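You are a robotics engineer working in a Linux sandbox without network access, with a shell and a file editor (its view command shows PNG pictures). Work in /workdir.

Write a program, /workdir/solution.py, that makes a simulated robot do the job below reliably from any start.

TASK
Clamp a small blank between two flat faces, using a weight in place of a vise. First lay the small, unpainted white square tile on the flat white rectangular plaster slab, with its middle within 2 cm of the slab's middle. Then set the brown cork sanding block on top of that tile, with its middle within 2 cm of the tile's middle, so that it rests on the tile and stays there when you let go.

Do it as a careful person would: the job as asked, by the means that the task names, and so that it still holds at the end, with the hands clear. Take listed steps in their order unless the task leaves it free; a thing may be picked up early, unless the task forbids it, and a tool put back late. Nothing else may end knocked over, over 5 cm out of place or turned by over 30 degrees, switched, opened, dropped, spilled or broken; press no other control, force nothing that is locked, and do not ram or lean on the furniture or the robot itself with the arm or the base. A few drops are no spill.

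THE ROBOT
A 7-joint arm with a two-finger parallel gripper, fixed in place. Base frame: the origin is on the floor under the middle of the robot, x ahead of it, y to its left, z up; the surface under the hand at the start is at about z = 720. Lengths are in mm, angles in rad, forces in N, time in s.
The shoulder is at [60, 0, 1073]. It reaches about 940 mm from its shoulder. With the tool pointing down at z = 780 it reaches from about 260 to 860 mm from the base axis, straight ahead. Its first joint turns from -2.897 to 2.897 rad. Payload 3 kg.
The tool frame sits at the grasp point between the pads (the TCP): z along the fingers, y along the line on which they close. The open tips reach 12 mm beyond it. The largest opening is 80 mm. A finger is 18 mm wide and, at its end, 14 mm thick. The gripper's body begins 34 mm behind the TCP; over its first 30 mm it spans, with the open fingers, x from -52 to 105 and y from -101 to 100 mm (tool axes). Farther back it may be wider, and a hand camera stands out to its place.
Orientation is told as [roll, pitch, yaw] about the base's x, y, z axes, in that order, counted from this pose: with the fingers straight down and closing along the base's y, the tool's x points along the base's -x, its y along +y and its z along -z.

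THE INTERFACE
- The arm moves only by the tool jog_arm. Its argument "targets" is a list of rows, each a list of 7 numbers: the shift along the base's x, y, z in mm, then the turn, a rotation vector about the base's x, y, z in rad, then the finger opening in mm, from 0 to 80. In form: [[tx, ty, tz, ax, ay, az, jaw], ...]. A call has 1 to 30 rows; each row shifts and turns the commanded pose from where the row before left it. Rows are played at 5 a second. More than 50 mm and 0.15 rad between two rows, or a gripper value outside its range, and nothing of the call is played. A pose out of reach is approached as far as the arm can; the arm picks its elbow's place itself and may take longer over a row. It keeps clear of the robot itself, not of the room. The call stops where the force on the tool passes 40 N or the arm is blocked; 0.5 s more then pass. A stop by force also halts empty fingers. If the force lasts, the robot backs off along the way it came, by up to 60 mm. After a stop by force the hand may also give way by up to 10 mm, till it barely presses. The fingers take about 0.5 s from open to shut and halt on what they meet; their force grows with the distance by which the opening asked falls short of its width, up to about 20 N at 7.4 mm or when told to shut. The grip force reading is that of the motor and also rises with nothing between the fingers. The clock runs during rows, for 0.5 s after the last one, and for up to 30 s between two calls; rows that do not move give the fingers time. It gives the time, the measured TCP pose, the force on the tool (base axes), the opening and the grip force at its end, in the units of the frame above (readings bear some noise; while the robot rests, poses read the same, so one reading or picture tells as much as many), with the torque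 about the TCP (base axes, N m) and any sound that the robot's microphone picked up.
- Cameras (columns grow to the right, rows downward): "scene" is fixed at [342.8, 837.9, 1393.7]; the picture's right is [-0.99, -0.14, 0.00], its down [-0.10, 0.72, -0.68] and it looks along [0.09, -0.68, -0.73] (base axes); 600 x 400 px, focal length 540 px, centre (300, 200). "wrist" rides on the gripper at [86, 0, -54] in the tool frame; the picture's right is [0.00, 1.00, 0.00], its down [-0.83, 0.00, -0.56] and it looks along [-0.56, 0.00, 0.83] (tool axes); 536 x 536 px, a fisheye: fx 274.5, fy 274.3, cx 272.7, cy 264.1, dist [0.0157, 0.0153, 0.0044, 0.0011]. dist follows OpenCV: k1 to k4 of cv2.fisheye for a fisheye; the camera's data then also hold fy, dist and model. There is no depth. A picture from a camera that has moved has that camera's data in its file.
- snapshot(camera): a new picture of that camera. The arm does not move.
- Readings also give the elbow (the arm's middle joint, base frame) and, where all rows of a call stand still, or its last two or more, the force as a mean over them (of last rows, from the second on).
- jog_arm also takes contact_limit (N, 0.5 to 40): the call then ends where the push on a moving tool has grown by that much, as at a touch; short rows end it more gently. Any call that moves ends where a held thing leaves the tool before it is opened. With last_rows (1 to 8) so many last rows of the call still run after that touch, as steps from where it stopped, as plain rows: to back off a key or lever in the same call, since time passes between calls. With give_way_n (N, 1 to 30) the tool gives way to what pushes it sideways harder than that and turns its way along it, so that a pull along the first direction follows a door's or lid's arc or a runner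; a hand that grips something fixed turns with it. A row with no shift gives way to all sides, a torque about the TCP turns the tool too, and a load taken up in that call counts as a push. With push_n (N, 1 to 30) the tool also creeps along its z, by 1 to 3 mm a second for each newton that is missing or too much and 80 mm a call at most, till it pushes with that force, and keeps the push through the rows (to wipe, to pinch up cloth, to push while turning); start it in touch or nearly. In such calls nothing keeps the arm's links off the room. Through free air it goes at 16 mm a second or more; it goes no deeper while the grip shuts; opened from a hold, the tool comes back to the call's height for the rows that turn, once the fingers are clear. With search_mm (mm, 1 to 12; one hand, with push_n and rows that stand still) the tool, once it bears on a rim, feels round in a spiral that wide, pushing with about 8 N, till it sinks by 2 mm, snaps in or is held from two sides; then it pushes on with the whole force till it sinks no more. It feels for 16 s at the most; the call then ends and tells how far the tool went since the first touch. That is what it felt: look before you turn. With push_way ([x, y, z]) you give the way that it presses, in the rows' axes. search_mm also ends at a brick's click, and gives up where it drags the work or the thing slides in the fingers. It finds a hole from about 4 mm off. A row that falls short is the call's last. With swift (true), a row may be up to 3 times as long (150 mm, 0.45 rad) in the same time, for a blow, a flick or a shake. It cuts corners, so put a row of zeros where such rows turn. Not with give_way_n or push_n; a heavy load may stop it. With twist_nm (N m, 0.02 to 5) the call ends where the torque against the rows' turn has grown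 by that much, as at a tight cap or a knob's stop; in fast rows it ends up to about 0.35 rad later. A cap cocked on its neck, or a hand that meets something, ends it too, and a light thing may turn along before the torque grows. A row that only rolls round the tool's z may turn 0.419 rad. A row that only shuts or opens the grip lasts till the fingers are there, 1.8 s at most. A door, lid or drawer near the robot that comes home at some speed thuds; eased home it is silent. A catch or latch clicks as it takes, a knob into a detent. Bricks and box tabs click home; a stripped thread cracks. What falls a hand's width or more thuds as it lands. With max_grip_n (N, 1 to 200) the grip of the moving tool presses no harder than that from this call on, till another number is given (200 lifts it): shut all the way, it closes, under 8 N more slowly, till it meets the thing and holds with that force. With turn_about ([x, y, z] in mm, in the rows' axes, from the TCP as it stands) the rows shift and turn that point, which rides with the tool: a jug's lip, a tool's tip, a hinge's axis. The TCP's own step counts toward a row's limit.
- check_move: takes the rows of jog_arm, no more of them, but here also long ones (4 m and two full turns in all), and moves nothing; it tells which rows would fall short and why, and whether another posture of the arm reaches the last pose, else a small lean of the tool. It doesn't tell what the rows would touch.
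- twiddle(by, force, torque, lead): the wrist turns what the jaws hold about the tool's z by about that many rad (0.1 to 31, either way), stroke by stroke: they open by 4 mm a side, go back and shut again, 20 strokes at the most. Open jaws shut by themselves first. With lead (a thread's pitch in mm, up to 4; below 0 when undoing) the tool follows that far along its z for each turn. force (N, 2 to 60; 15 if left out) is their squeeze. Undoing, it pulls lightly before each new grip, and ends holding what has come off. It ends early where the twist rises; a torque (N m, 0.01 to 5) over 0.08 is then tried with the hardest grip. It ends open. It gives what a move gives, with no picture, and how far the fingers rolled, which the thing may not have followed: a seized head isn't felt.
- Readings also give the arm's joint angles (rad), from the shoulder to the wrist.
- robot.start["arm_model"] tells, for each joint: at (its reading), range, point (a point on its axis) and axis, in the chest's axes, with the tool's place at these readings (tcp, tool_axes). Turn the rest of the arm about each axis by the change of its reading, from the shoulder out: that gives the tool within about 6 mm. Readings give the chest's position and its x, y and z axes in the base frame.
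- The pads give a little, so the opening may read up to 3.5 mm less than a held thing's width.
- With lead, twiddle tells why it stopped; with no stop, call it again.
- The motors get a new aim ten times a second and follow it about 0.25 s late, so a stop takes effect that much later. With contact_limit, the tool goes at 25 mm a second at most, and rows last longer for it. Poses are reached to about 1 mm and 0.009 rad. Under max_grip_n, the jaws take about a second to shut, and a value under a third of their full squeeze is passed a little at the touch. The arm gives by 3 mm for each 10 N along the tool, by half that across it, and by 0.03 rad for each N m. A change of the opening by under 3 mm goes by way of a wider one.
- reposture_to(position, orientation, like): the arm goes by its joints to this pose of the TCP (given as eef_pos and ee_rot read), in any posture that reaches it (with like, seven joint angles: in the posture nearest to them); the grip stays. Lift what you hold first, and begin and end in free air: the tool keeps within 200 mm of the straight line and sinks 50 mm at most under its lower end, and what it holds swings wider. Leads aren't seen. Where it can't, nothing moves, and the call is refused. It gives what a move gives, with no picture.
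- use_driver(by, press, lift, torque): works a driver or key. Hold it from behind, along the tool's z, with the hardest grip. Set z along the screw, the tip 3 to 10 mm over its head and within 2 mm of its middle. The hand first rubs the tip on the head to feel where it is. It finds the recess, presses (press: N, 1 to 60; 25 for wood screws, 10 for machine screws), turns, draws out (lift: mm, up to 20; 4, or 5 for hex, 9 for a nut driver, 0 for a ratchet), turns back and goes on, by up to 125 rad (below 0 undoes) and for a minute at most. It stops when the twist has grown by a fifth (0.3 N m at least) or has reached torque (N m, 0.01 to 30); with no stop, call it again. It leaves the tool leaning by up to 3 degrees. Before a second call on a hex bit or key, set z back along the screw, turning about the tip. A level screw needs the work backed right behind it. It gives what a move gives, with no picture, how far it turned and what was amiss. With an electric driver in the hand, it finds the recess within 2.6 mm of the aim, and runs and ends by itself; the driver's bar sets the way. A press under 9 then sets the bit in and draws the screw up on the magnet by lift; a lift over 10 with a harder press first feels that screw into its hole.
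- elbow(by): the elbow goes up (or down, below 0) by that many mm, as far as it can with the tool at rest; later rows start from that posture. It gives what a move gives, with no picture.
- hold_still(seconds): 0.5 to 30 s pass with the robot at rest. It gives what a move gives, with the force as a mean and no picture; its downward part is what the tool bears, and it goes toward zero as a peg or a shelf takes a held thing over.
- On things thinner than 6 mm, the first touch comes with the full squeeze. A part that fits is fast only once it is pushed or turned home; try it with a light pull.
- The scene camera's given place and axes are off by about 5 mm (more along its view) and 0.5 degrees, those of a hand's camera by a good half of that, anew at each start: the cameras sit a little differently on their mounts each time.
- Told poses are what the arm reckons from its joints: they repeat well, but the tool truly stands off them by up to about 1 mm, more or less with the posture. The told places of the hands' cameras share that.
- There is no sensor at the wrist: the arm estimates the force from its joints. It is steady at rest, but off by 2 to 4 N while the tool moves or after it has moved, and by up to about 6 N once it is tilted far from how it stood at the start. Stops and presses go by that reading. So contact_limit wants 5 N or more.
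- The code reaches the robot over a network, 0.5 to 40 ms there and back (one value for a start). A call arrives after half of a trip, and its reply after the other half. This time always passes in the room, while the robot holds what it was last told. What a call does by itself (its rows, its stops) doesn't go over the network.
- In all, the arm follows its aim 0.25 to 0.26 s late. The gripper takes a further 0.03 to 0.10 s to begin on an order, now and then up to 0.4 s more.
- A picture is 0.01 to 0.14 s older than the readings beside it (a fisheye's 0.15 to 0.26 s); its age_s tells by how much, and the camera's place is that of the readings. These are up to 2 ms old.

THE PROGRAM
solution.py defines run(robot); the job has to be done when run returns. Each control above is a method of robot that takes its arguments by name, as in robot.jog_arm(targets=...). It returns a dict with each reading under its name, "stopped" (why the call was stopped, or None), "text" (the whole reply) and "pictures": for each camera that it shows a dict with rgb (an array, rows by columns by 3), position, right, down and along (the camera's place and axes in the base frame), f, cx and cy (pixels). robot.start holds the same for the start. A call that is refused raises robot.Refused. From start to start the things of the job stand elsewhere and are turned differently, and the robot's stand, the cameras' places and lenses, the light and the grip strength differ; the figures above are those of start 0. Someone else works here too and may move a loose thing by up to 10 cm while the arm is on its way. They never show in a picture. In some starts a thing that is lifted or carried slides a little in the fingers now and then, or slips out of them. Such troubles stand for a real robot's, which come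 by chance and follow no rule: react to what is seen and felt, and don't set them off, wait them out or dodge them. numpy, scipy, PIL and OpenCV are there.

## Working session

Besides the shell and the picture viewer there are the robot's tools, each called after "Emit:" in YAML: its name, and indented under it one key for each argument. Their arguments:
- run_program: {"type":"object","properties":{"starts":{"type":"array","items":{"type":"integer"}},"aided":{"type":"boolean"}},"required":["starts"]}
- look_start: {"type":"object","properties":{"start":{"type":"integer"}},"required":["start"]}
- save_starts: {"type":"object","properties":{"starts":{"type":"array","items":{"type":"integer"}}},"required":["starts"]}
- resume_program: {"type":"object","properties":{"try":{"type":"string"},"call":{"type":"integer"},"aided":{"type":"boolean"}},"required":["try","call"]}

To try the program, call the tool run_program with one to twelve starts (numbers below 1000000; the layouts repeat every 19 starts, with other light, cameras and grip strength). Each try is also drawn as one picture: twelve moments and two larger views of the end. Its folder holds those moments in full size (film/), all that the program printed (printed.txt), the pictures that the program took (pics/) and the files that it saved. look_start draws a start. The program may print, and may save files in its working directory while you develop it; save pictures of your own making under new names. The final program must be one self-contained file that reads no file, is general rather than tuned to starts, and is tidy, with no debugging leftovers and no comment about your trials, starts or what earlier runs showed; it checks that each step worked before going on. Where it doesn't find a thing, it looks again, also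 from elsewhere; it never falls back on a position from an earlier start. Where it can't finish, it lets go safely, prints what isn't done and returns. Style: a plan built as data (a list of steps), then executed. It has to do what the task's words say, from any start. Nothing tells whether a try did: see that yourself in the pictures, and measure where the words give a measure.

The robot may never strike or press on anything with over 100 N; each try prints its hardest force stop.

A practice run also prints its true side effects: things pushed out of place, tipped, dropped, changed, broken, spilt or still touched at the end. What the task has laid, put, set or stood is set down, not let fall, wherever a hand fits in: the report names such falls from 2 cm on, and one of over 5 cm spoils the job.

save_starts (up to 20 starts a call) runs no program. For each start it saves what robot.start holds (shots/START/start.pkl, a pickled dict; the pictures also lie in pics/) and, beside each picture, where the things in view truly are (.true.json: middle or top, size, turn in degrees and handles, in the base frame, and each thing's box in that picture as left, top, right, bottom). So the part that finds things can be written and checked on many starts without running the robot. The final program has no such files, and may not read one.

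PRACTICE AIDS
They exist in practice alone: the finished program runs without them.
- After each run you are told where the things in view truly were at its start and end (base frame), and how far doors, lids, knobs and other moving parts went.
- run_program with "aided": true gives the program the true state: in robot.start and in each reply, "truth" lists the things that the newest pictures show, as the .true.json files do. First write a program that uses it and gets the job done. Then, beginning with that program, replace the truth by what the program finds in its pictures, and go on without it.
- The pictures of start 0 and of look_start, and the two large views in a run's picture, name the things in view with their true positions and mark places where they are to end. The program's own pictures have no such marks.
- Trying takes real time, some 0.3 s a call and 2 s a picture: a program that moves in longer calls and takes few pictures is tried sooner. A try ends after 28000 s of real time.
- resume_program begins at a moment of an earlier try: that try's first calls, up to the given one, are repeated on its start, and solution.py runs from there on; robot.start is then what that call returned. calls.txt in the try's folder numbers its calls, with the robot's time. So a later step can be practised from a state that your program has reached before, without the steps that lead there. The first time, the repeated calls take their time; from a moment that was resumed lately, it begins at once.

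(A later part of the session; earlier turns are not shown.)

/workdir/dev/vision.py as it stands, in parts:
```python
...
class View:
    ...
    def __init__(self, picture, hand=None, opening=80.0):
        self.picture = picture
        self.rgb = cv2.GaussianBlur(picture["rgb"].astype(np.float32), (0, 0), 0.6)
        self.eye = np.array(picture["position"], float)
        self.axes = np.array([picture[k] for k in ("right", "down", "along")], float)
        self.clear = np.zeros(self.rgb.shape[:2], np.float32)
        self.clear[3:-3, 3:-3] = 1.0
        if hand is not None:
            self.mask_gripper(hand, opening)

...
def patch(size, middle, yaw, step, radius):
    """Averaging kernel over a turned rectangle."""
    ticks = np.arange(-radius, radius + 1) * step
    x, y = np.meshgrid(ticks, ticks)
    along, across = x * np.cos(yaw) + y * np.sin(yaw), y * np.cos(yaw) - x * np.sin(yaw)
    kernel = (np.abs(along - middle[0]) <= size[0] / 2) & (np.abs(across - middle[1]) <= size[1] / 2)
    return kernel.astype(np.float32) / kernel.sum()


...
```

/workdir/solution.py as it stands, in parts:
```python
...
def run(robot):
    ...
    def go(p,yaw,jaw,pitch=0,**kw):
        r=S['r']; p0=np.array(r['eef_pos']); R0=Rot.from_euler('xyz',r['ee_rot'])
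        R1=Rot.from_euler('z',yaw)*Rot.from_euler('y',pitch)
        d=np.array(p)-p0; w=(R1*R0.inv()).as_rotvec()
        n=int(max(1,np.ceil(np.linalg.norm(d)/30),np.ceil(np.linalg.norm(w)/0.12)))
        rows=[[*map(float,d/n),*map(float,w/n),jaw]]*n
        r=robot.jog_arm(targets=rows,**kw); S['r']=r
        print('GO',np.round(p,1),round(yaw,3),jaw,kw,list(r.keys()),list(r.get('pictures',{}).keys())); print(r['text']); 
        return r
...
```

```bash
cd /workdir; cat > dev/core.py <<'E'
"""Clamp the tile between the plaster slab and the cork block.

The scene camera gives rough places. The wrist camera confirms and refines them by fitting
the outlines of the known boxes. Every step of PLAN checks its outcome; after a setback the
things are looked for again and the steps concerned are repeated.

Lengths are in mm, angles in rad. The hand's frame sits at the TCP, with z up along the
fingers, y along the closing line, and the wrist camera on its -x side.
"""
from dataclasses import dataclass
from functools import cached_property
from itertools import product
from typing import Callable

import cv2
import numpy as np
from scipy.spatial.transform import Rotation

UP = np.array([0.0, 0.0, 1.0])
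BENCH_Z = 720.0
SHOULDER = np.array([60.0, 0.0, 1073.0])
WORK_AREA = (np.array([400.0, 200.0]), 720.0)   # middle and half width of the square searched
NEARBY = 170.0          # half width of the square searched around a thing's last place
LOOK_Z = 850.0          # TCP height for a close look
CLEAR_Z = 785.0         # what travels above this passes over the things on the bench
FINGERTIP = 12.0        # the tips reach this far below the TCP
TOUCH_N = 6.0
MAX_SETBACKS = 12


class Setback(Exception):
    """A step did not work. `redo` names a thing that must be handled again, if not the step's own."""

    def __init__(self, reason, redo=None):
        super().__init__(reason)
        self.redo = redo


class NotFound(Exception):
    """A thing is nowhere to be seen, from any side."""


# ---------------------------------------------------------------- things and poses

@dataclass(frozen=True)
class Thing:
    """A box with rounded edges."""
    name: str
    size: tuple
    rounding: float
    cork: bool = False
    symmetry: float = np.pi     # the turn after which it looks the same
    grip_rise: float = 0.0      # height of the TCP above its middle in a grasp
    opening: float = 80.0       # of the fingers around it

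    @property
    def height(self):
        return self.size[2]


SLAB = Thing("slab", (130.0, 90.0, 14.0), 3.5)
TILE = Thing("tile", (29.0, 28.0, 14.0), 4.0, symmetry=np.pi / 2, grip_rise=8.0, opening=46.0)
BLOCK = Thing("block", (110.0, 62.0, 30.0), 3.0, cork=True, grip_rise=5.0)


@dataclass(frozen=True)
class Pose:
    """A place, and a turn counted from level."""
    at: np.ndarray
    turn: Rotation

    @staticmethod
    def of(at, yaw=0.0, roll=0.0, lean=0.0):
        return Pose(np.array(at, float), Rotation.from_euler("ZXY", [yaw, roll, lean]))

    @property
    def angles(self):
        return self.turn.as_euler("ZXY")

    @property
    def yaw(self):
        return self.angles[0]

    @property
    def tilt(self):
        return np.arccos(np.clip(self.turn.apply(UP)[2], -1.0, 1.0))

    def apply(self, points):
        return self.turn.apply(points) + self.at

    def shifted(self, by):
        return Pose(self.at + by, self.turn)

    def at_height(self, z):
        return self.shifted(UP * (z - self.at[2]))

    def inverse(self):
        return Pose(-self.turn.inv().apply(self.at), self.turn.inv())

    def __mul__(self, other):
        return Pose(self.apply(other.at), self.turn * other.turn)


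def wrap(angle, period=2 * np.pi):
    return (angle + period / 2) % period - period / 2


def gap(a, b):
    """Level distance between two poses."""
    return np.linalg.norm((a.at - b.at)[:2])


def box_corners(low, high):
    return np.array(list(product(*zip(low, high))), float)


def corners(thing, pose):
    half = np.array(thing.size) / 2
    return pose.apply(box_corners(-half, half))


def lies_over(pose, thing, thing_pose, margin=0.0):
    offset = thing_pose.inverse().apply(pose.at)[:2]
    return bool(np.all(np.abs(offset) < np.array(thing.size[:2]) / 2 + margin))


# ---------------------------------------------------------------- seeing

def sample(image, pixels):
    pixels = pixels.astype(np.float32)
    return cv2.remap(image, pixels[..., 0], pixels[..., 1], cv2.INTER_LINEAR,
                     borderMode=cv2.BORDER_REPLICATE)


class View:
    """A picture with its camera model and a mask of the pixels that can be used."""

    def __init__(self, picture):
        self.picture = picture
        self.rgb = cv2.GaussianBlur(picture["rgb"].astype(np.float32), (0, 0), 0.6)
        self.eye = np.array(picture["position"], float)
        self.axes = np.array([picture[key] for key in ("right", "down", "along")], float)
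        self.clear = np.zeros(self.rgb.shape[:2], np.float32)
        self.clear[3:-3, 3:-3] = 1.0

    def project(self, points):
        picture = self.picture
        local = (points - self.eye) @ self.axes.T
        across = np.maximum(np.hypot(local[..., 0], local[..., 1]), 1e-9)
        if picture.get("model") == "fisheye":
            angle = np.arctan2(across, local[..., 2])
            radius = angle * np.polyval([*picture["dist"][::-1], 1.0], angle ** 2)
        else:
            radius = across / np.maximum(local[..., 2], 1e-3)
        focal = np.array([picture["f"], picture.get("fy", picture["f"])])
        centre = np.array([picture["cx"], picture["cy"]]) - 0.5
        return np.clip(local[..., :2] * (radius / across)[..., None] * focal + centre, -5000, 5000)

    def hide(self, points, margin):
        """Mask the convex body that these points span, and `margin` pixels around it."""
        shares = np.linspace(0, 1, 9)[:, None, None, None]
        dense = (points[:, None] * shares + points[None] * (1 - shares)).reshape(-1, 3)
        hull = cv2.convexHull(np.round(self.project(dense)).astype(np.int32))
        cv2.fillConvexPoly(self.clear, hull, 0.0)
        cv2.polylines(self.clear, [hull], True, 0.0, 2 * margin)

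    def hide_gripper(self, hand, opening):
        """Mask the lens's dark rim, the gripper's body and the two fingers."""
        rows, columns = np.indices(self.clear.shape)
        off_axis = np.hypot(columns - self.picture["cx"], rows - self.picture["cy"])
        self.clear[(off_axis > 1.05 * self.picture["f"]) | (rows > 0.77 * len(rows))] = 0.0
        for side in (-1, 1):
            tip = box_corners((-9, side * opening / 2, -FINGERTIP), (9, side * (opening / 2 + 14), 8))
            root = box_corners((-10, side * (opening / 2 + 10), 20), (10, side * (opening / 2 + 27), 36))
            self.hide(hand.apply(np.vstack([tip, root])), 10)

    @cached_property
    def whiteness(self):
        return np.log(self.rgb.min(axis=2) + 20.0)

    @cached_property
    def brownness(self):
        red, blue = self.rgb[..., 0], self.rgb[..., 2]
        return np.clip(3.0 * (red - blue) / (red + blue + 12.0), -0.5, 1.2)

    def from_above(self, image, centre, half, step):
        """Resample an image onto the level square around centre: values, validity and places."""
        ticks = np.arange(-round(half / step), round(half / step) + 1) * step
        x, y = np.meshgrid(ticks + centre[0], ticks + centre[1])
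        points = np.dstack([x, y, np.full_like(x, centre[2])])
        pixels = self.project(points)
        return sample(image, pixels), sample(self.clear, pixels) > 0.99, points


@dataclass(frozen=True)
class Sighting:
    pose: Pose
    support: float = 0.0    # share of the visible outline that lies on an edge in the picture
    visible: float = 0.0    # share of the outline that is in view
    contrast: float = 0.0   # typical strength of that edge

    @property
    def merit(self):
        return self.support * (1 + 0.2 * self.contrast)


# How far a fit may stray from its guess: shifts along, then turns about, the thing's own axes.
LEVEL = (30.0, 30.0, 1.5, 0.005, 0.005, 0.5)
LOOSE = (30.0, 30.0, 20.0, 0.2, 0.2, 0.5)
PINCHED = (15.0, 5.0, 10.0, 0.02, 0.2, 0.02)


def rounded_corners(thing, levels):
    """Points on the rounded corners of the thing's bottom (level -1) and top (level 1)."""
    directions = np.array([d for d in product((0, 0.5, 1), repeat=3) if max(d) == 1])
    directions /= np.linalg.norm(directions, axis=1, keepdims=True)
    octant = np.array(thing.size) / 2 - thing.rounding * (1 - directions)
    return np.vstack([octant * signs for signs in product((-1, 1), (-1, 1), levels)])


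def outline(view, points, pose, count=96):
    """The silhouette of a convex body: points in its own frame, their pixels and outward normals."""
    rays = Rotation.align_vectors([UP], [pose.at - view.eye])[0].apply(pose.apply(points) - view.eye)
    flat = (1000 * rays[:, :2] / np.maximum(rays[:, 2:], 1.0)).astype(np.float32)
    ring = points[cv2.convexHull(flat, returnPoints=False)[:, 0]]
    ring = np.vstack([ring, ring[:1]])
    pieces = np.linalg.norm(np.diff(view.project(pose.apply(ring)), axis=0), axis=1)
    length = np.r_[0, np.cumsum(pieces)]
    stations = (np.arange(count) + 0.5) / count * length[-1]
    rim = np.column_stack([np.interp(stations, length, axis) for axis in ring.T])
    pixels = view.project(pose.apply(rim))
    tangent = np.roll(pixels, -1, axis=0) - np.roll(pixels, 1, axis=0)
    normal = tangent[:, ::-1] * [1, -1] / (np.linalg.norm(tangent, axis=1, keepdims=True) + 1e-9)
    return rim, pixels, normal * np.sign(np.sum(normal * (pixels - pixels.mean(axis=0))))


def edge_steps(view, thing, pixels, normal, span):
    """How sharply the thing's colour ends at each offset along each normal."""
    image = view.brownness if thing.cork else view.whiteness
    offsets = np.arange(-2 * round(span) - 4, 2 * round(span) + 5) / 2
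    line = pixels[:, None] + offsets[:, None] * normal[:, None]
    tangent = normal[:, None, ::-1] * [1, -1]
    profile = np.mean([sample(image, line + k * tangent) for k in (-1, 0, 1)], axis=0)
    end = len(offsets) - 4
    steps = np.mean([profile[:, 4 - k:end - k] - profile[:, 4 + k:end + k] for k in range(1, 5)], axis=0)
    return offsets[4:end], steps, sample(view.clear, line).min(axis=1) > 0.99


def fit_outline(view, thing, points, guess, freedom, reach):
    """Pull an outline onto the edges within `reach` mm of it, by robust least squares."""
    def pose_at(change):
        return guess * Pose(change[:3], Rotation.from_rotvec(change[3:]))

    stiffness = np.array(freedom) ** -2
    nudges = np.diag([0.1, 0.1, 0.1, 0.002, 0.002, 0.002])
    scale = view.picture["f"] / np.linalg.norm(guess.at - view.eye)
    change = np.zeros(6)
    for share in (1.0, 1.0, 0.7, 0.5, 0.35, 0.25, 0.15, 0.15):
        span = max(3.0, share * reach * scale)
        rim, pixels, normal = outline(view, points, pose_at(change))
        offsets, steps, in_view = edge_steps(view, thing, pixels, normal, span)
        if in_view.sum() < 10:
            return Sighting(guess)
        miss = offsets[np.argmax(steps * (1 - 0.3 * (offsets / offsets[-1]) ** 2), axis=1)]
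        strength = steps.max(axis=1)
        trust = in_view * np.clip(strength / max(np.median(strength[in_view]), 0.02), 0, 1) ** 2
        moved = [(view.project(pose_at(change + nudge).apply(rim)) - pixels) / nudge.sum() for nudge in nudges]
        slope = np.sum(np.array(moved) * normal, axis=2).T
        update = np.zeros(6)
        for _ in range(4):
            weight = 0.25 * trust / (1 + (3 * (miss - slope @ update) / span) ** 2) ** 2
            update = np.linalg.solve(slope.T @ (slope * weight[:, None]) + np.diag(stiffness),
                                     slope.T @ (weight * miss) - stiffness * change)
        change = change + update
    pose = pose_at(change)
    _, pixels, normal = outline(view, points, pose)
    offsets, steps, in_view = edge_steps(view, thing, pixels, normal, max(4.0, 4.0 * scale))
    if in_view.sum() < 10:
        return Sighting(guess)
    strength = steps[:, np.abs(offsets) <= max(1.0, 1.2 * scale)].max(axis=1)
    contrast = np.median(strength[in_view])
    on_edge = strength > np.maximum(0.6 * steps.max(axis=1), max(0.015, 0.2 * contrast))
    return Sighting(pose, on_edge[in_view].mean(), in_view.mean(), contrast)


def fit(view, thing, guess, freedom=LEVEL, reach=8.0):
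    """Fit the thing near a guess. White sides can fade into shadow, so its top alone is tried too."""
    shapes = [(-1, 1)] if thing.cork else [(-1, 1), (1,)]
    fits = [fit_outline(view, thing, rounded_corners(thing, levels), guess, freedom, reach) for levels in shapes]
    return max(fits, key=lambda seen: seen.merit)


def patch(size, middle, yaw, step, radius):
    """Averaging kernel over a turned rectangle."""
    ticks = np.arange(-radius, radius + 1) * step
    x, y = np.meshgrid(ticks, ticks)
    along, across = x * np.cos(yaw) + y * np.sin(yaw), y * np.cos(yaw) - x * np.sin(yaw)
    kernel = (np.abs(along - middle[0]) <= size[0] / 2) & (np.abs(across - middle[1]) <= size[1] / 2)
    return kernel.astype(np.float32) / kernel.sum()


def proposals(view, thing, middle, half, floor, count):
    """Poses on the level `floor` at which a patch of the thing's size and colour stands out."""
    length, width, height = thing.size
    step, border = (2.0, 5.0) if thing is TILE else (3.0, 8.0)
    likeness = view.brownness if thing.cork else view.whiteness - 0.6 * np.abs(view.brownness)
    image, seen, points = view.from_above(likeness, [*middle, floor + height], half + length, step)
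    if thing.cork:
        image = np.minimum(image, view.from_above(likeness, [*middle, floor], half + length, step)[0])
    image = np.where(seen, image, np.percentile(likeness[view.clear > 0], 25)).astype(np.float32)

    radius = int((np.hypot(length, width) / 2 + border) / step) + 2
    sides = [((6, width), (k * (length / 2 + border), 0)) for k in (-1, 1)]
    sides += [((length, 6), (0, k * (width / 2 + border))) for k in (-1, 1)]
    yaws = np.arange(0, thing.symmetry, np.pi / 16)
    scores = []
    for yaw in yaws:
        inner = patch((length - 4, width - 4), (0, 0), yaw, step, radius)
        inside = cv2.filter2D(image, -1, inner)
        spread = np.sqrt(np.maximum(cv2.filter2D(image ** 2, -1, inner) - inside ** 2, 0))
        around = np.sort([cv2.filter2D(image, -1, patch(*side, yaw, step, radius)) for side in sides], axis=0)
        scores.append(inside - 0.7 * spread - np.tensordot([0.1, 0.1, 0.4, 0.4], around, 1))
    score, best_yaw = np.max(scores, axis=0), yaws[np.argmax(scores, axis=0)]

    places = points[..., :2]
    distance = np.linalg.norm(places - SHOULDER[:2], axis=2)
    score[(distance < 200) | (distance > 930) | (np.abs(places - middle).max(axis=2) > half)] = -np.inf
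    found = []
    while len(found) < count and score.max() > -0.1:
        cell = np.unravel_index(score.argmax(), score.shape)
        found.append(Pose.of([*places[cell], floor + height / 2], best_yaw[cell]))
        score[np.linalg.norm(places - places[cell], axis=2) < 0.7 * width] = -np.inf
    return found


def surface_matches(view, thing, pose):
    """Whether the top face is speckled brown for cork, or plain and colourless for plaster."""
    length, width, height = thing.size
    x, y = np.meshgrid(np.linspace(-0.36, 0.36, 32) * length, np.linspace(-0.33, 0.33, 20) * width)
    grid = np.column_stack([x.ravel(), y.ravel(), np.full(x.size, height / 2)])
    pixels = view.project(pose.apply(grid)).reshape(*x.shape, 2)
    seen = sample(view.clear, pixels) > 0.99
    if seen.mean() < 0.2:
        return False
    brownness = np.median(sample(view.brownness, pixels)[seen])
    grey = np.log(sample(view.rgb, pixels).mean(axis=2) + 10)
    grain = np.median(np.abs(grey - cv2.GaussianBlur(grey, (0, 0), 2))[seen])
    if thing.cork:
        return brownness > 0.45 and grain > 0.013
    return abs(brownness) < 0.33 and grain < 0.015


def detect(view, thing, middle, half, floor=BENCH_Z, freedom=LEVEL, contrast=0.2):
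    """Sightings of the thing in the square around `middle`, the most convincing first."""
    count = 8 if thing is TILE else 4
    fits = [fit(view, thing, guess, freedom, thing.size[1] / 4)
            for guess in proposals(view, thing, middle, half, floor, count)]
    good = [seen for seen in fits
            if seen.support > 0.65 and seen.visible > 0.45 and seen.contrast > contrast
            and surface_matches(view, thing, seen.pose)]
    return sorted(good, key=lambda seen: -seen.merit * (1 + seen.visible))


def clutter_around(view, thing, pose):
    """Places around the thing with strong edges, which betray its neighbours, and their weights."""
    colours, seen, points = view.from_above(np.log(view.rgb + 20), [*pose.at[:2], BENCH_Z + 14], 130, 1.5)
    slopes = [cv2.Sobel(colours, -1, dx, 1 - dx) / 8 for dx in (0, 1)]
    weight = np.clip((np.hypot(*slopes).max(axis=2) - 0.04) / 0.06, 0, 1) * seen
    own = np.all(np.abs(pose.inverse().apply(points.reshape(-1, 3))[:, :2]) < np.array(thing.size[:2]) / 2 + 8, axis=1)
    keep = (weight.ravel() > 0) & ~own
    return points.reshape(-1, 3)[keep], weight.ravel()[keep] * 1.5 ** 2


# ---------------------------------------------------------------- moving

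def polar(pose):
    """Radius, bearing, height, spin (yaw from the bearing, within the last joint's range), roll, lean."""
    x, y = (pose.at - SHOULDER)[:2]
    yaw, roll, lean = pose.angles
    bearing = np.arctan2(y, x)
    spin = wrap(yaw - bearing - np.pi / 4) + np.pi / 4
    return np.array([np.hypot(x, y), bearing, pose.at[2], spin, roll, lean])


def from_polar(radius, bearing, z, spin, roll=0.0, lean=0.0):
    x, y = SHOULDER[:2] + radius * np.array([np.cos(bearing), np.sin(bearing)])
    return Pose.of([x, y, z], bearing + spin, roll, lean)


def strain(hand):
    """0 for a comfortable pose of the hand, more near the arm's limits, infinite beyond them."""
    axis = hand.turn.apply(UP)
    flange = hand.at + 207.0 * axis - SHOULDER
    along = flange @ axis
    stretch = np.hypot(np.linalg.norm(flange - along * axis) - 88.0, along)
    if not (225 < stretch < 713 and -1.8 < polar(hand)[3] < 3.4):
        return np.inf
    return (max(stretch - 680, 250 - stretch, 0) / 25) ** 2


class Arm:
    """The robot's moves, given as poses of the hand."""

    def __init__(self, robot):
        self.robot = robot
        self.reading = robot.start
        self.jaw = 80.0
        self.grip_width = None      # set while something is held

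    @property
    def pose(self):
        return Pose(np.array(self.reading["eef_pos"], float), Rotation.from_euler("xyz", self.reading["ee_rot"]))

    @property
    def width(self):
        return self.reading["width"]

    def follow(self, poses, **options):
        """Go through the poses; False if stopped on the way. Losing the load is a setback."""
        rows = [[*(b.at - a.at), *(b.turn * a.turn.inv()).as_rotvec(), self.jaw]
                for a, b in zip([self.pose, *poses], poses)]
        for first in range(0, len(rows), 30):
            self.reading = self.robot.jog_arm(targets=np.array(rows[first:first + 30]).tolist(), **options)
            if self.grip_width is not None and self.width < self.grip_width - 8:
                self.grip_width = None
                raise Setback("it slipped out of the fingers")
            if self.reading["stopped"]:
                return False
        return True

    def move(self, goal):
        """Go smoothly through free air, along an arc about the shoulder."""
        start, end = polar(self.pose), polar(goal)
        change = end - start
        way = np.linalg.norm(change[:3] * [1, max(start[0], end[0]), 1])
        turn = abs(change[1] + change[3]) + np.linalg.norm(change[4:])
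        count = int(np.ceil(max(way / 22, turn / 0.085))) + 1
        shares = (1 - np.cos(np.pi * np.arange(1, count + 1) / count)) / 2
        arrived = self.follow([from_polar(*(start + share * change)) for share in shares])
        if not arrived or np.linalg.norm(self.pose.at - goal.at) > 6:
            raise Setback(f"the arm did not get there ({self.reading['stopped'] or 'out of reach'})")

    def rise(self, z):
        if self.pose.at[2] < z - 2:
            self.move(self.pose.at_height(z))

    def lower(self, goal, pace):
        """Go straight down, `pace` mm a row; True on meeting something before the goal.

        The force estimate is noisy, so a stop well above the goal counts only if it comes twice.
        """
        last_stop = np.inf
        for _ in range(6):
            z = self.pose.at[2]
            count = max(1, int(np.ceil((z - goal.at[2]) / pace)))
            heights = np.linspace(z, goal.at[2], count + 1)[1:]
            if self.follow([goal.at_height(height) for height in heights], contact_limit=TOUCH_N):
                return False
            if last_stop - self.pose.at[2] < 1.5:
                break
            last_stop = self.pose.at[2]
        return True

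    def set_jaw(self, opening):
        self.jaw, self.grip_width = opening, None
        self.follow([self.pose] * 3)


# ---------------------------------------------------------------- choosing grasps

def carry_height(thing, held, hand):
    """TCP height at which the held thing and the fingers pass over everything on the bench."""
    hang = hand.at[2] - corners(thing, hand * held)[:, 2].min()
    return CLEAR_Z + max(hang, FINGERTIP)


def aiming_pose(thing, held, hand):
    """Beside a placing pose, with the camera above the spot and the held thing out of its way."""
    beside = hand.shifted(Pose.of(np.zeros(3), hand.yaw).apply([65.0, 0.0, 0.0]))
    return beside.at_height(carry_height(thing, held, hand))


def best_placing(thing, held, spot, spin):
    """Cost and hand pose for setting the held thing level on `spot`, square to it where possible."""
    options = []
    for yaw in np.arange(24) * np.pi / 12:
        hand = Pose.of(spot.at + UP * thing.height / 2, spot.yaw + yaw) * held.inverse()
        cost = strain(hand)
        if np.isfinite(cost):
            askew = abs(wrap(yaw, thing.symmetry)) > 0.01
            cost += strain(aiming_pose(thing, held, hand)) + 1.0 * askew + 0.1 * abs(polar(hand)[3] - spin)
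        options.append((cost, hand))
    return min(options, key=lambda option: option[0])


def crowding(thing, grasp, clutter):
    """How much clutter lies where the open fingers, or the low side of a leaning hand, would be."""
    points, weights = clutter
    x, y, _ = Pose.of(grasp.at, grasp.yaw).inverse().apply(points).T if len(points) else np.zeros((3, 0))
    fingers = np.clip((22 - np.abs(x)) / 10, 0, 1) * np.clip((thing.opening / 2 + 38 - np.abs(y)) / 20, 0, 1)
    lean = grasp.angles[2]
    body = (x * np.sign(lean) > 0) & (-110 < x) & (x < 65) & (np.abs(y) < 40)
    return weights @ (fingers / 40 + body * abs(lean) / 100)


def best_grasp(thing, pose, clutter, spot, spin):
    """The grasp that best suits the thing's neighbours and the arm's reach, here and at `spot`."""
    yaws = pose.yaw + np.arange(0, 2 * np.pi - 0.1, thing.symmetry)
    rolls = (0.0, -0.15, 0.15) if thing is BLOCK else (0.0,)
    options = []
    for yaw, roll, lean in product(yaws, rolls, np.arange(-5, 6) * 0.06):
        grasp = Pose.of(pose.at + UP * (thing.grip_rise + 40 * abs(roll)), yaw, roll, lean)
        cost = strain(grasp) + strain(grasp.at_height(LOOK_Z))
        if np.isfinite(cost):
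            held = grasp.inverse() * Pose.of(pose.at, yaw, roll)
            cost += best_placing(thing, held, spot, polar(grasp)[3])[0] + crowding(thing, grasp, clutter)
            cost += (5 if lean > 0 else 10) * abs(lean) + 20 * abs(roll) + 0.15 * abs(polar(grasp)[3] - spin)
            options.append((cost, grasp, held))
    if not options or not np.isfinite(min(option[0] for option in options)):
        raise Setback(f"no grasp of the {thing.name} is within reach")
    return min(options, key=lambda option: option[0])[1:]


# ---------------------------------------------------------------- the job

class Job:
    """The steps, and what is known about the things."""

    def __init__(self, robot):
        self.robot = robot
        self.arm = Arm(robot)
        self.known = {}         # the latest pose of each thing that has been seen from close by
        self.home = {}          # where each thing was taken off the bench
        self.load = None        # the thing last gripped
        self.held = None        # its pose in the hand's frame

    @property
    def holding(self):
        return self.arm.grip_width is not None

    def look(self):
        """A wrist picture. A held block is measured in it, since it may have slid, then masked."""
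        view = View(self.robot.snapshot(camera="wrist")["pictures"]["wrist"])
        hand = self.arm.pose
        view.hide_gripper(hand, self.arm.width)
        if self.holding:
            if self.load is BLOCK:
                self.measure_held(view)
            view.hide(corners(self.load, hand * self.held), 8)
        return view

    def measure_held(self, view):
        hand = self.arm.pose
        guesses = [self.held * Pose.of([0, 0, 0], lean=lean) for lean in (0.0, -0.25, 0.25)]
        for guess in guesses:
            seen = fit(view, self.load, hand * guess, PINCHED, reach=12.0)
            if seen.support > 0.7 and seen.visible > 0.3:
                self.held = hand.inverse() * seen.pose
                return
        raise Setback(f"the {self.load.name} does not sit properly in the fingers")

    def sightings(self, view, thing, middle, half):
        """Like detect, on whichever level the thing can lie."""
        found = detect(view, thing, middle, half)
        slab = self.known.get(SLAB)
        if thing is TILE and slab is not None:
            on_slab = detect(view, TILE, slab.at[:2], 60, BENCH_Z + SLAB.height, contrast=0.025)
            found = ([seen for seen in on_slab if lies_over(seen.pose, SLAB, slab, -8)]
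                     + [seen for seen in found if not lies_over(seen.pose, SLAB, slab)])
        if thing is BLOCK and slab is not None and view.picture.get("model") == "fisheye":
            for floor in (BENCH_Z, BENCH_Z + SLAB.height + TILE.height):
                raised = detect(view, BLOCK, middle, half, floor, LOOSE)
                found += [seen for seen in raised if lies_over(seen.pose, SLAB, slab, 60)
                          and (seen.pose.tilt > 0.08 or seen.pose.at[2] > BENCH_Z + BLOCK.height / 2 + 7)]
            found.sort(key=lambda seen: -seen.merit * (1 + seen.visible))
        return found

    def spot(self, view, thing, near):
        """The thing's pose if this view shows it around `near`, else None."""
        if thing is TILE and SLAB in self.known:
            self.spot(view, SLAB, self.known[SLAB])
        found = self.sightings(view, thing, near.at[:2], NEARBY)
        if not found:
            return None
        self.known[thing] = found[0].pose
        return found[0].pose

    def hover(self, place, z=LOOK_Z):
        """Bring the upright hand over a place, as far as it reaches."""
        self.arm.rise(LOOK_Z)
        radius, bearing = polar(place)[:2]
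        spin = np.clip(polar(self.arm.pose)[3], -1.7, 3.3)
        self.arm.move(from_polar(np.clip(radius, 350, 750), bearing, z, spin))

    def leads(self, thing):
        """Places where the thing may be: the last one, then what wider and wider searches show."""
        if thing in self.known:
            yield self.known[thing]
        for bearing in (None, 0.5, -0.2, 1.2, -0.9):
            if bearing is not None:
                self.hover(from_polar(560, bearing, 0, 0), LOOK_Z + 130)
                yield from [seen.pose for seen in self.sightings(self.look(), thing, *WORK_AREA)[:2]]
            scene = View(self.robot.snapshot(camera="scene")["pictures"]["scene"])
            yield from [seen.pose for seen in self.sightings(scene, thing, *WORK_AREA)[:2]]

    def find(self, thing):
        """Follow the leads until a close look confirms one; returns that look."""
        for place in self.leads(thing):
            for _ in range(3):
                self.hover(place)
                view = self.look()
                pose = self.spot(view, thing, place)
                if pose is None:
                    break
                if gap(pose, place) < 45:
                    return view
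                place = pose
        raise NotFound(f"the {thing.name} is nowhere to be seen")

    def top_of(self, base):
        """The middle of the base's top, turned like the slab."""
        z = BENCH_Z + SLAB.height + (TILE.height if base is TILE else 0.0)
        return Pose.of([*self.known[base].at[:2], z], self.known[SLAB].yaw)

    def pick(self, thing, base):
        """Take the thing in a grasp that also lets it be set on its base."""
        view = self.find(thing)
        pose = self.known[thing]
        clutter = clutter_around(view, thing, pose)
        grasp, held = best_grasp(thing, pose, clutter, self.top_of(base), polar(self.arm.pose)[3])
        self.arm.jaw = thing.opening
        self.arm.move(grasp.at_height(LOOK_Z - 15))
        fresh = self.spot(self.look(), thing, pose)
        if fresh is None or gap(fresh, pose) > 12 or abs(wrap(fresh.yaw - pose.yaw, thing.symmetry)) > 0.15:
            raise Setback(f"the {thing.name} is no longer where it was")
        turn = Rotation.from_rotvec(UP * wrap(fresh.yaw - pose.yaw, thing.symmetry))
        grasp = Pose(grasp.at + (fresh.at - pose.at) * [1, 1, 0], turn * grasp.turn)

        self.arm.move(grasp.at_height(max(CLEAR_Z + 5, grasp.at[2] + 35)))
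        if self.arm.lower(grasp, pace=4.0) and self.arm.pose.at[2] > grasp.at[2] + 5:
            raise Setback(f"the fingers met something on the way down to the {thing.name}")
        self.arm.set_jaw(0.0)
        if abs(self.arm.width - thing.size[1]) > 4.5:
            raise Setback(f"the fingers closed to {self.arm.width:.0f} mm, not on the {thing.name}'s sides")
        self.arm.grip_width = self.arm.width
        self.load, self.held = thing, held
        if not lies_over(fresh, SLAB, self.known[SLAB], thing.size[0]):
            self.home[thing] = fresh
        self.home.setdefault(thing, fresh)
        self.arm.rise(carry_height(thing, held, self.arm.pose))

    def aim(self, thing, base):
        """Carry the thing to where the base is in view; returns the hand's pose for setting it down."""
        for _ in range(5):
            expected = self.known[base]
            cost, hand = best_placing(thing, self.held, self.top_of(base), polar(self.arm.pose)[3])
            if not np.isfinite(cost):
                raise Setback(f"the {base.name} is out of reach with this grasp")
            lookout = aiming_pose(thing, self.held, hand)
            self.arm.rise(lookout.at[2])
            self.arm.move(lookout)
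            if self.spot(self.look(), base, expected) is None:
                self.find(base)
                continue
            if base is TILE and gap(self.known[TILE], self.known[SLAB]) > 15:
                raise Setback("the tile is no longer in the middle of the slab", redo=TILE)
            if gap(self.known[base], expected) < 15:
                target = self.top_of(base).at + UP * thing.height / 2
                return Pose.of(target, (hand * self.held).yaw) * self.held.inverse()
        raise Setback(f"the {base.name} could not be kept in view")

    def seated(self, thing, base):
        """Whether the held thing stands level on the middle of its base, with the slab unmoved."""
        slab = fit(self.look(), SLAB, self.known[SLAB])
        pose = self.arm.pose * self.held
        self.known[thing] = pose
        return (slab.support > 0.6 and gap(slab.pose, self.known[SLAB]) < 6
                and gap(pose, self.known[base]) < 4 and pose.tilt < 0.06)

    def place(self, thing, base):
        """Set the held thing down on the middle of its base, and let go once it is borne."""
        for _ in range(4):
            hand = self.aim(thing, base)
            self.arm.move(hand.at_height(self.arm.pose.at[2]))
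            self.arm.move(hand.shifted(UP * 18))
            touched = self.arm.lower(hand.shifted(-UP * 10), pace=1.5)
            if touched and self.seated(thing, base):
                self.let_go()
                return
        raise Setback(f"the {thing.name} found no seat on the {base.name}")

    def let_go(self):
        self.arm.set_jaw(max(self.load.opening if self.load else 0.0, self.arm.jaw))
        self.arm.rise(LOOK_Z)

    def check(self, thing, base):
        """See that the thing rests, by itself, level on the middle of its base."""
        self.robot.hold_still(seconds=1.0)
        self.find(thing)
        pose, top = self.known[thing], self.top_of(base)
        offset, lift = gap(pose, top), pose.at[2] - thing.height / 2 - top.at[2]
        if offset > 12 or abs(lift) > 7 or pose.tilt > 0.08:
            raise Setback(f"the {thing.name} does not rest on the middle of the {base.name}")
        print(f"The {thing.name} rests on the {base.name}, {offset:.0f} mm from its middle.")

    def free_hand(self):
        """Put a held thing back where it came from, open the fingers and lift the hand clear."""
        if self.holding:
            thing = self.load
            spot = self.home[thing].at_height(BENCH_Z)
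            hand = best_placing(thing, self.held, spot, polar(self.arm.pose)[3])[1]
            height = carry_height(thing, self.held, hand)
            self.arm.rise(height)
            self.arm.move(hand.at_height(height))
            self.arm.lower(hand.shifted(-UP * 10), pace=2.0)
            self.known[thing] = self.arm.pose * self.held
        self.let_go()


@dataclass(frozen=True)
class Step:
    title: str
    action: Callable
    things: tuple


PLAN = [
    Step("find the slab", Job.find, (SLAB,)),
    Step("pick up the tile", Job.pick, (TILE, SLAB)),
    Step("lay the tile on the slab", Job.place, (TILE, SLAB)),
    Step("check the tile", Job.check, (TILE, SLAB)),
    Step("pick up the block", Job.pick, (BLOCK, TILE)),
    Step("set the block on the tile", Job.place, (BLOCK, TILE)),
    Step("check the block", Job.check, (BLOCK, TILE)),
]


def free_hand(job):
    for _ in range(3):
        try:
            return job.free_hand()
        except (Setback, job.robot.Refused) as trouble:
            print(f"While freeing the hand: {trouble}.")


def run(robot):
    job = Job(robot)
    index = setbacks = 0
    while index < len(PLAN) and setbacks <= MAX_SETBACKS:
        step = PLAN[index]
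        try:
            step.action(job, *step.things)
            index += 1
        except (Setback, NotFound, robot.Refused) as trouble:
            print(f"Could not {step.title}: {trouble}.")
            setbacks += 5 if isinstance(trouble, NotFound) else 1
            free_hand(job)
            redo = getattr(trouble, "redo", None) or step.things[0]
            index = next(i for i, earlier in enumerate(PLAN) if earlier.things[0] is redo)
    if index < len(PLAN):
        print("Not done: " + "; ".join(step.title for step in PLAN[index:]) + ".")
    else:
        print("Done: the tile is clamped between the slab and the block.")
E
cat > dev/tail.py <<'E'


# ---- development logging only
import pickle as _pk, sys as _sys
_run = run
_NM={'blank tile':'tile','plaster plaque':'slab','sanding block':'block'}
class _Proxy:
    def __init__(s,r): s.r=r; s.start=r.start; s.Refused=r.Refused; s.log=[]; s.n=0; s.truth={}; s.note(r.start)
    def note(s,o):
        for t in o.get('truth',[]) or []:
            if t['name'] in _NM: s.truth[_NM[t['name']]]=t
    def __getattr__(s,k):
        def f(**kw):
            o=getattr(s.r,k)(**kw); s.n+=1; s.note(o)
            fr=_sys._getframe(1); st=[]
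            while fr and fr.f_code.co_name!='run': st.append(fr.f_code.co_name); fr=fr.f_back
            st='/'.join(st[::-1])
            if k=='snapshot':
                j=_JOB[0]
                s.log.append(dict(n=s.n,where=st,cam=kw['camera'],pic=o['pictures'][kw['camera']],truth=o.get('truth'),reading={a:b for a,b in j.arm.reading.items() if a not in('pictures','truth')},
                    holding=j.load.name if j.holding else None,held=None if j.held is None else (j.held.at,j.held.turn.as_rotvec()),known={t.name:(p.at,p.turn.as_rotvec()) for t,p in j.known.items()}))
                print(f'  #{s.n} snap {kw["camera"]} {st}')
            elif k=='jog_arm':
                print(f'  #{s.n} t{o["t"]} {st} rows{len(kw["targets"])} {o["eef_pos"]} {o["ee_rot"]} w{o["width"]} F{o["force"]} q4,6,7 {[o["joint angles"][i] for i in (3,5,6)]}', ('STOP '+str(o['stopped'])[:90]) if o['stopped'] else '', [l for l in o['text'].split('\n') if 'sound' in l or 'hear' in l] or '')
            return o
        return f
_JOB=[]; _P=[]
_init=Job.__init__
def _i(self,r): _init(self,r); _JOB[:]=[self]
Job.__init__=_i
def _err(name,p):
    t=_P[0].truth.get(name)
    if not t: return ''
    return f' err {np.round(p.at-t["centre"],1)} {np.degrees(wrap(p.yaw-np.radians(t["yaw"]),np.pi/2)):.1f} truetilt {t["tilt"]}'
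_sight=Job.sightings
def _s(self,view,thing,*a):
    f=_sight(self,view,thing,*a)
    print(f'    see {thing.name}:',' | '.join(f'{np.round(x.pose.at,1)} y{np.degrees(x.pose.yaw):.0f} t{np.degrees(x.pose.tilt):.1f} s{x.support:.2f} v{x.visible:.2f} c{x.contrast:.2f}'+(_err(thing.name,x.pose) if i==0 else '') for i,x in enumerate(f[:3])))
    return f
Job.sightings=_s
_fit=fit
def fit(view,thing,guess,*a,**k):
    x=_fit(view,thing,guess,*a,**k)
    who=_sys._getframe(1).f_code.co_name
    if who not in('detect','<listcomp>'):
        h=_JOB[0].arm.pose.inverse()*x.pose
        print(f'    fit {who} {thing.name}: moved {np.round(x.pose.at-guess.at,1)} inhand {np.round(h.at,1)} {np.round(np.degrees(h.angles),1)} s{x.support:.2f} v{x.visible:.2f} c{x.contrast:.2f}'+_err(thing.name,x.pose))
    return x
def run(robot):
    p=_Proxy(robot); _P[:]=[p]
    try: _run(p)
    finally: _pk.dump(p.log,open('log.pkl','wb'))
E
cat dev/core.py dev/tail.py > solution.py; python3 -c "import solution"
```

```text
(no output)
```

Emit:
run_program:
  starts: [1,6,15]
  aided: true

```text
start 1: the program ran to its end; ended at 169 s after 88 calls; force stops 0; side effects: none; picture: runs/003_start1/film.png
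truly, at the start (base frame, mm): blank tile middle [781.0, 255.0, 727.0], turned -59.0 degrees; plaster plaque middle [577.0, 400.0, 727.0], turned -31.0 degrees; sanding block middle [385.0, 233.0, 735.0], turned 125.0 degrees; casting tray middle [686.0, 21.0, 732.0], turned 45.0 degrees
truly, at the end (base frame, mm): plaster plaque middle [577.0, 400.0, 727.0], turned -31.0 degrees; sanding block middle [577.0, 398.0, 763.0], turned 149.0 degrees; paint pot cap middle [728.0, 474.0, 757.0], turned 45.0 degrees; paint pot middle [728.0, 474.0, 740.0], turned 45.0 degrees; paint pot cap middle [799.0, 495.0, 757.0], turned 75.0 degrees; paint pot middle [799.0, 495.0, 740.0], turned 75.0 degrees; paint pot cap middle [799.0, 573.0, 757.0], turned 105.0 degrees; paint pot middle [799.0, 573.0, 740.0], turned 105.0 degrees; flattened carton middle [952.0, 347.0, 722.0], turned 45.0 degrees; casting tray middle [686.0, 21.0, 732.0], turned 45.0 degrees; newspaper middle [989.0, 359.0, 726.0], its own corners [[956.0, 251.0, 724.0], [1101.0, 373.0, 722.0], [1021.0, 468.0, 729.0], [903.0, 323.0, 756.0]], 94% lying open; tissue middle [1003.0, 351.0, 725.0], its own corners [[981.0, 311.0, 725.0], [1045.0, 367.0, 724.0], [1024.0, 391.0, 725.0], [960.0, 335.0, 725.0]], 100% lying open
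0] q4,6,7 [2.66, 0.068, -1.398]  
  #76 t152.9 pick/rise/move/follow rows4 [383.9, 228.2, 804.5] [0.002, 0.002, 2.178] w61.7 F[-0.5, 0.5, -0.5] q4,6,7 [2.719, 0.234, -1.461]  
  #77 t156.0 place/aim/move/follow rows13 [518.5, 433.2, 805.4] [-0.002, -0.003, 2.604] w61.7 F[0.1, -0.5, 0.9] q4,6,7 [1.888, 0.627, -1.703]  
  #78 snap wrist place/aim/look
    fit measure_held block: moved [-3.2 -2.2  1.9] inhand [ 1.7  3.5 -3.1] [ 0.2 -0.2 -3.1] s1.00 v0.46 c0.54 err [-0.7 -4.   5.3] 0.4 truetilt 0
    see slab: 
    see tile: [574.8 394.6 740.7] y59 t0.0 s0.81 v1.00 c0.20 err [ 0.8 -3.4 -0.3] -0.3 truetilt 0 | [575.5 430.1 740.4] y59 t0.0 s0.67 v0.72 c0.05
  #79 t158.2 place/move/follow rows5 [577.5, 396.4, 805.4] [0.0, 0.054, 2.606] w61.7 F[-0.1, -0.6, -0.1] q4,6,7 [1.81, 0.646, -1.759]  
  #80 t159.1 place/move/follow rows2 [578.0, 397.4, 784.7] [0.0, 0.056, 2.606] w61.7 F[0.7, 0.6, 1.0] q4,6,7 [1.792, 0.618, -1.751]  
  #81 t161.9 place/lower/follow rows20 [577.4, 396.5, 772.7] [0.0, 0.054, 2.597] w61.7 F[-0.6, -0.5, 3.0] q4,6,7 [1.787, 0.6, -1.737] STOP stopped in row 11: the force on the tool changed by as much as was asked; the commanded po 
  #82 t163.3 place/lower/follow rows12 [578.7, 397.4, 772.8] [0.007, 0.049, 2.606] w61.7 F[-0.3, -0.1, 3.4] q4,6,7 [1.775, 0.616, -1.751] STOP stopped in row 5: the force on the tool changed by as much as was asked; the commanded pos 
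  #83 snap wrist place/seated/look
    fit measure_held block: moved [0.2 0.  0. ] inhand [ 1.5  3.4 -3. ] [ 0.2 -0.1 -3.3] s1.00 v0.46 c0.53 err [-0.2 -3.9  5.7] 0.5 truetilt 3
    fit seated slab: moved [ 2.4 -2.4  0.4] inhand [  3.1   1.  -42.3] [-0.3 -0.4 -2.8] s1.00 v0.36 c0.89 err [ 0.2 -3.2  3.4] 0.0 truetilt 0
  #84 t164.7 place/let_go/set_jaw/follow rows3 [578.7, 397.5, 772.8] [0.007, 0.049, 2.606] w79.9 F[0.0, 0.5, 2.4] q4,6,7 [1.775, 0.616, -1.751]  
  #85 t166.2 place/let_go/rise/move/follow rows5 [578.3, 396.3, 850.2] [0.007, 0.049, 2.606] w79.9 F[-0.4, -0.8, 0.8] q4,6,7 [1.815, 0.733, -1.777]  
  #87 t168.6 check/find/hover/move/follow rows2 [575.6, 396.1, 849.0] [0.003, 0.005, 2.606] w79.9 F[0.2, 0.1, 1.9] q4,6,7 [1.815, 0.742, -1.815]  
  #88 snap wrist check/find/look
    see block: [576.8 394.8 765.7] y149 t0.8 s1.00 v1.00 c0.50 err [-0.2 -3.2  2.7] 0.4 truetilt 0 | [576.8 394.8 765.7] y149 t0.8 s1.00 v1.00 c0.50 | [567.5 391.7 735. ] y150 t0.0 s0.66 v1.00 c0.41
The block rests on the tile, 2 mm from its middle.
Done: the tile is clamped between the slab and the block.

start 6: the program ran to its end; ended at 250 s after 105 calls; force stops 0; side effects: none; picture: runs/003_start6/film.png
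truly, at the start (base frame, mm): blank tile middle [296.0, 768.0, 727.0], turned 95.0 degrees; plaster plaque middle [117.0, 773.0, 727.0], turned -17.0 degrees; sanding block middle [331.0, 428.0, 735.0], turned 170.0 degrees; casting tray middle [520.0, 450.0, 732.0], turned 90.0 degrees; paint pot cap middle [230.0, 800.0, 757.0], turned 90.0 degrees
truly, at the end (base frame, mm): blank tile middle [118.0, 773.0, 741.0], turned -17.0 degrees; plaster plaque middle [117.0, 773.0, 727.0], turned -17.0 degrees; sanding block middle [331.0, 428.0, 735.0], turned 170.0 degrees
w45.9 F[-1.5, 1.6, 0.0] q4,6,7 [2.515, 0.504, 2.065]  
  #92 t215.7 pick/find/hover/move/follow rows9 [-213.0, 367.1, 849.0] [-0.005, 0.002, 0.515] w45.9 F[-0.7, 1.9, -0.1] q4,6,7 [2.515, 0.503, 2.066]  
Could not pick up the tile: the arm did not get there (out of reach).
  #93 t216.8 free_hand/free_hand/let_go/set_jaw/follow rows3 [-213.0, 367.1, 849.0] [-0.005, 0.002, 0.515] w45.9 F[-0.8, 1.8, -0.3] q4,6,7 [2.515, 0.503, 2.066]  
  #94 t223.2 pick/find/hover/move/follow rows29 [115.6, 747.6, 849.6] [0.005, 0.0, -0.196] w45.9 F[-1.8, 1.5, 1.0] q4,6,7 [1.276, 0.981, 1.829]  
  #95 snap wrist pick/find/look
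    see slab: [118.8 774.  725.2] y164 t0.0 s1.00 v1.00 c0.68 err [ 1.8  1.  -1.8] 0.7 truetilt 0
    see tile: 
  #96 snap scene pick/find/leads
    see tile: [-215.  217.  727.] y85 t0.0 s0.85 v1.00 c0.73 err [-333. -556.  -14.] 11.7 truetilt 0 | [-132.2  426.8  727. ] y14 t0.0 s0.75 v1.00 c0.50
  #97 t231.4 pick/find/hover/move/follow rows30 [-211.7, 375.9, 850.3] [0.003, -0.002, 0.505] w45.9 F[-1.1, 1.9, -0.6] q4,6,7 [2.512, 0.468, 1.963]  
  #98 t232.2 pick/find/hover/move/follow rows9 [-211.6, 376.2, 850.2] [0.003, 0.0, 0.503] w45.9 F[-0.9, 1.9, -0.2] q4,6,7 [2.512, 0.469, 1.962]  
Could not pick up the tile: the arm did not get there (out of reach).
  #99 t233.3 free_hand/free_hand/let_go/set_jaw/follow rows3 [-211.6, 376.2, 850.3] [0.003, 0.0, 0.503] w45.9 F[-1.1, 1.8, 0.0] q4,6,7 [2.512, 0.469, 1.962]  
  #100 t239.7 pick/find/hover/move/follow rows29 [116.7, 747.5, 850.1] [-0.007, -0.002, -0.193] w45.9 F[-0.6, 1.8, -0.1] q4,6,7 [1.26, 1.0, 1.815]  
  #101 snap wrist pick/find/look
    see slab: 
    see tile: 
  #102 snap scene pick/find/leads
    see tile: [-218.9  216.5  727. ] y84 t0.0 s0.84 v1.00 c0.72 err [-336.9 -556.5  -14. ] 11.2 truetilt 0 | [-132.8  426.8  727. ] y14 t0.0 s0.74 v1.00 c0.50
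  #103 t247.9 pick/find/hover/move/follow rows30 [-213.6, 379.7, 850.1] [0.0, 0.002, 0.503] w45.9 F[0.0, 2.6, 0.7] q4,6,7 [2.499, 0.468, 1.927]  
  #104 t248.7 pick/find/hover/move/follow rows10 [-213.5, 380.1, 850.0] [0.0, 0.002, 0.503] w45.9 F[-0.2, 2.3, 0.5] q4,6,7 [2.498, 0.469, 1.925]  
Could not pick up the tile: the arm did not get there (out of reach).
  #105 t249.8 free_hand/free_hand/let_go/set_jaw/follow rows3 [-213.5, 380.1, 850.1] [0.0, 0.002, 0.503] w45.9 F[-0.1, 2.2, 0.4] q4,6,7 [2.498, 0.469, 1.925]  
Not done: pick up the tile; lay the tile on the slab; check the tile; pick up the block; set the block on the tile; check the block.

start 15: the program ran to its end; ended at 835 s after 331 calls; force stops 0; side effects: none; picture: runs/003_start15/film.png
truly, at the start (base frame, mm): blank tile middle [681.0, 398.0, 727.0], turned 37.0 degrees; plaster plaque middle [655.0, 561.0, 727.0], turned 48.0 degrees; sanding block middle [296.0, 326.0, 735.0], turned 125.0 degrees; paint pot cap middle [728.0, 474.0, 757.0], turned 45.0 degrees; paint pot middle [728.0, 474.0, 740.0], turned 45.0 degrees; casting tray middle [686.0, 21.0, 732.0], turned 45.0 degrees; paint pot cap middle [799.0, 495.0, 757.0], turned 75.0 degrees; paint pot middle [799.0, 495.0, 740.0], turned 75.0 degrees; blank dish middle [843.0, 160.0, 734.0], turned 51.0 degrees
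truly, at the end (base frame, mm): blank tile middle [656.0, 558.0, 741.0], turned -132.0 degrees; plaster plaque middle [655.0, 561.0, 727.0], turned 48.0 degrees; sanding block middle [296.0, 326.0, 735.0], turned 125.0 degrees
9 F[-0.5, -0.9, -1.1] q4,6,7 [1.271, 1.365, -2.751]  
  #315 t792.9 pick/find/hover/move/follow rows10 [789.9, 173.8, 849.0] [0.004, -0.005, -2.813] w45.9 F[1.5, -0.6, 0.5] q4,6,7 [1.187, 1.384, -2.779]  
  #316 snap wrist pick/find/look
    see slab: 
    see tile: 
  #317 snap scene pick/find/leads
    see tile: [671.  552.3 741.1] y-31 t0.0 s0.72 v1.00 c0.25 err [15.  -5.7  0.1] 10.5 truetilt 180
  #318 t799.8 pick/find/hover/move/follow rows19 [616.2, 503.1, 850.0] [-0.007, 0.002, -2.313] w45.9 F[0.7, 0.2, 0.6] q4,6,7 [1.199, 1.395, -2.773]  
  #319 snap wrist pick/find/look
    see slab: 
    see tile: 
  #320 t807.1 pick/find/leads/hover/move/follow rows30 [622.5, -86.4, 973.7] [0.005, 0.005, 3.082] w45.9 F[1.2, 1.1, -1.0] q4,6,7 [2.016, 1.428, -2.517]  
  #321 t808.6 pick/find/leads/hover/move/follow rows5 [609.2, -110.7, 979.7] [0.005, 0.007, 3.04] w45.9 F[0.5, 0.7, -1.7] q4,6,7 [2.046, 1.442, -2.51]  
  #322 snap wrist pick/find/leads/look
    see tile: 
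  #323 snap scene pick/find/leads
    see tile: [671.8 553.2 741.1] y-33 t0.0 s0.78 v1.00 c0.26 err [15.8 -4.8  0.1] 8.7 truetilt 180
  #324 t818.9 pick/find/hover/move/follow rows30 [631.1, 470.3, 856.7] [0.003, -0.005, -2.358] w45.9 F[2.2, -2.1, -0.1] q4,6,7 [1.258, 1.41, -2.747]  
  #325 t820.4 pick/find/hover/move/follow rows5 [616.2, 502.9, 850.0] [0.002, -0.007, -2.308] w45.9 F[-0.7, -2.7, -0.9] q4,6,7 [1.187, 1.407, -2.779]  
  #326 snap wrist pick/find/look
    see slab: 
    see tile: 
  #327 t825.7 pick/find/leads/hover/move/follow rows20 [263.1, 521.7, 981.0] [-0.002, 0.004, -1.849] w45.9 F[1.3, -0.4, -1.6] q4,6,7 [2.039, 1.478, -2.499]  
  #328 snap wrist pick/find/leads/look
    see tile: [-274.3  226.3  727. ] y-2 t0.0 s0.96 v1.00 c0.50 err [-930.3 -331.7  -14. ] 40.3 truetilt 180 | [-247.8  200.5  727. ] y0 t0.0 s0.98 v0.95 c0.50
  #329 t833.4 pick/find/hover/move/follow rows30 [-228.2, 322.6, 873.0] [0.002, -0.003, -0.749] w45.9 F[0.6, 0.4, 0.8] q4,6,7 [2.499, 1.288, -2.36]  
  #330 t834.1 pick/find/hover/move/follow rows7 [-228.1, 322.7, 873.0] [0.0, -0.003, -0.749] w45.9 F[1.4, -0.3, 0.9] q4,6,7 [2.499, 1.288, -2.361]  
Could not pick up the tile: the arm did not get there (out of reach).
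  #331 t835.2 free_hand/free_hand/let_go/set_jaw/follow rows3 [-228.1, 322.7, 873.0] [0.0, -0.003, -0.749] w45.9 F[1.6, -0.9, 1.3] q4,6,7 [2.499, 1.288, -2.361]  
Not done: pick up the tile; lay the tile on the slab; check the tile; pick up the block; set the block on the tile; check the block.
```

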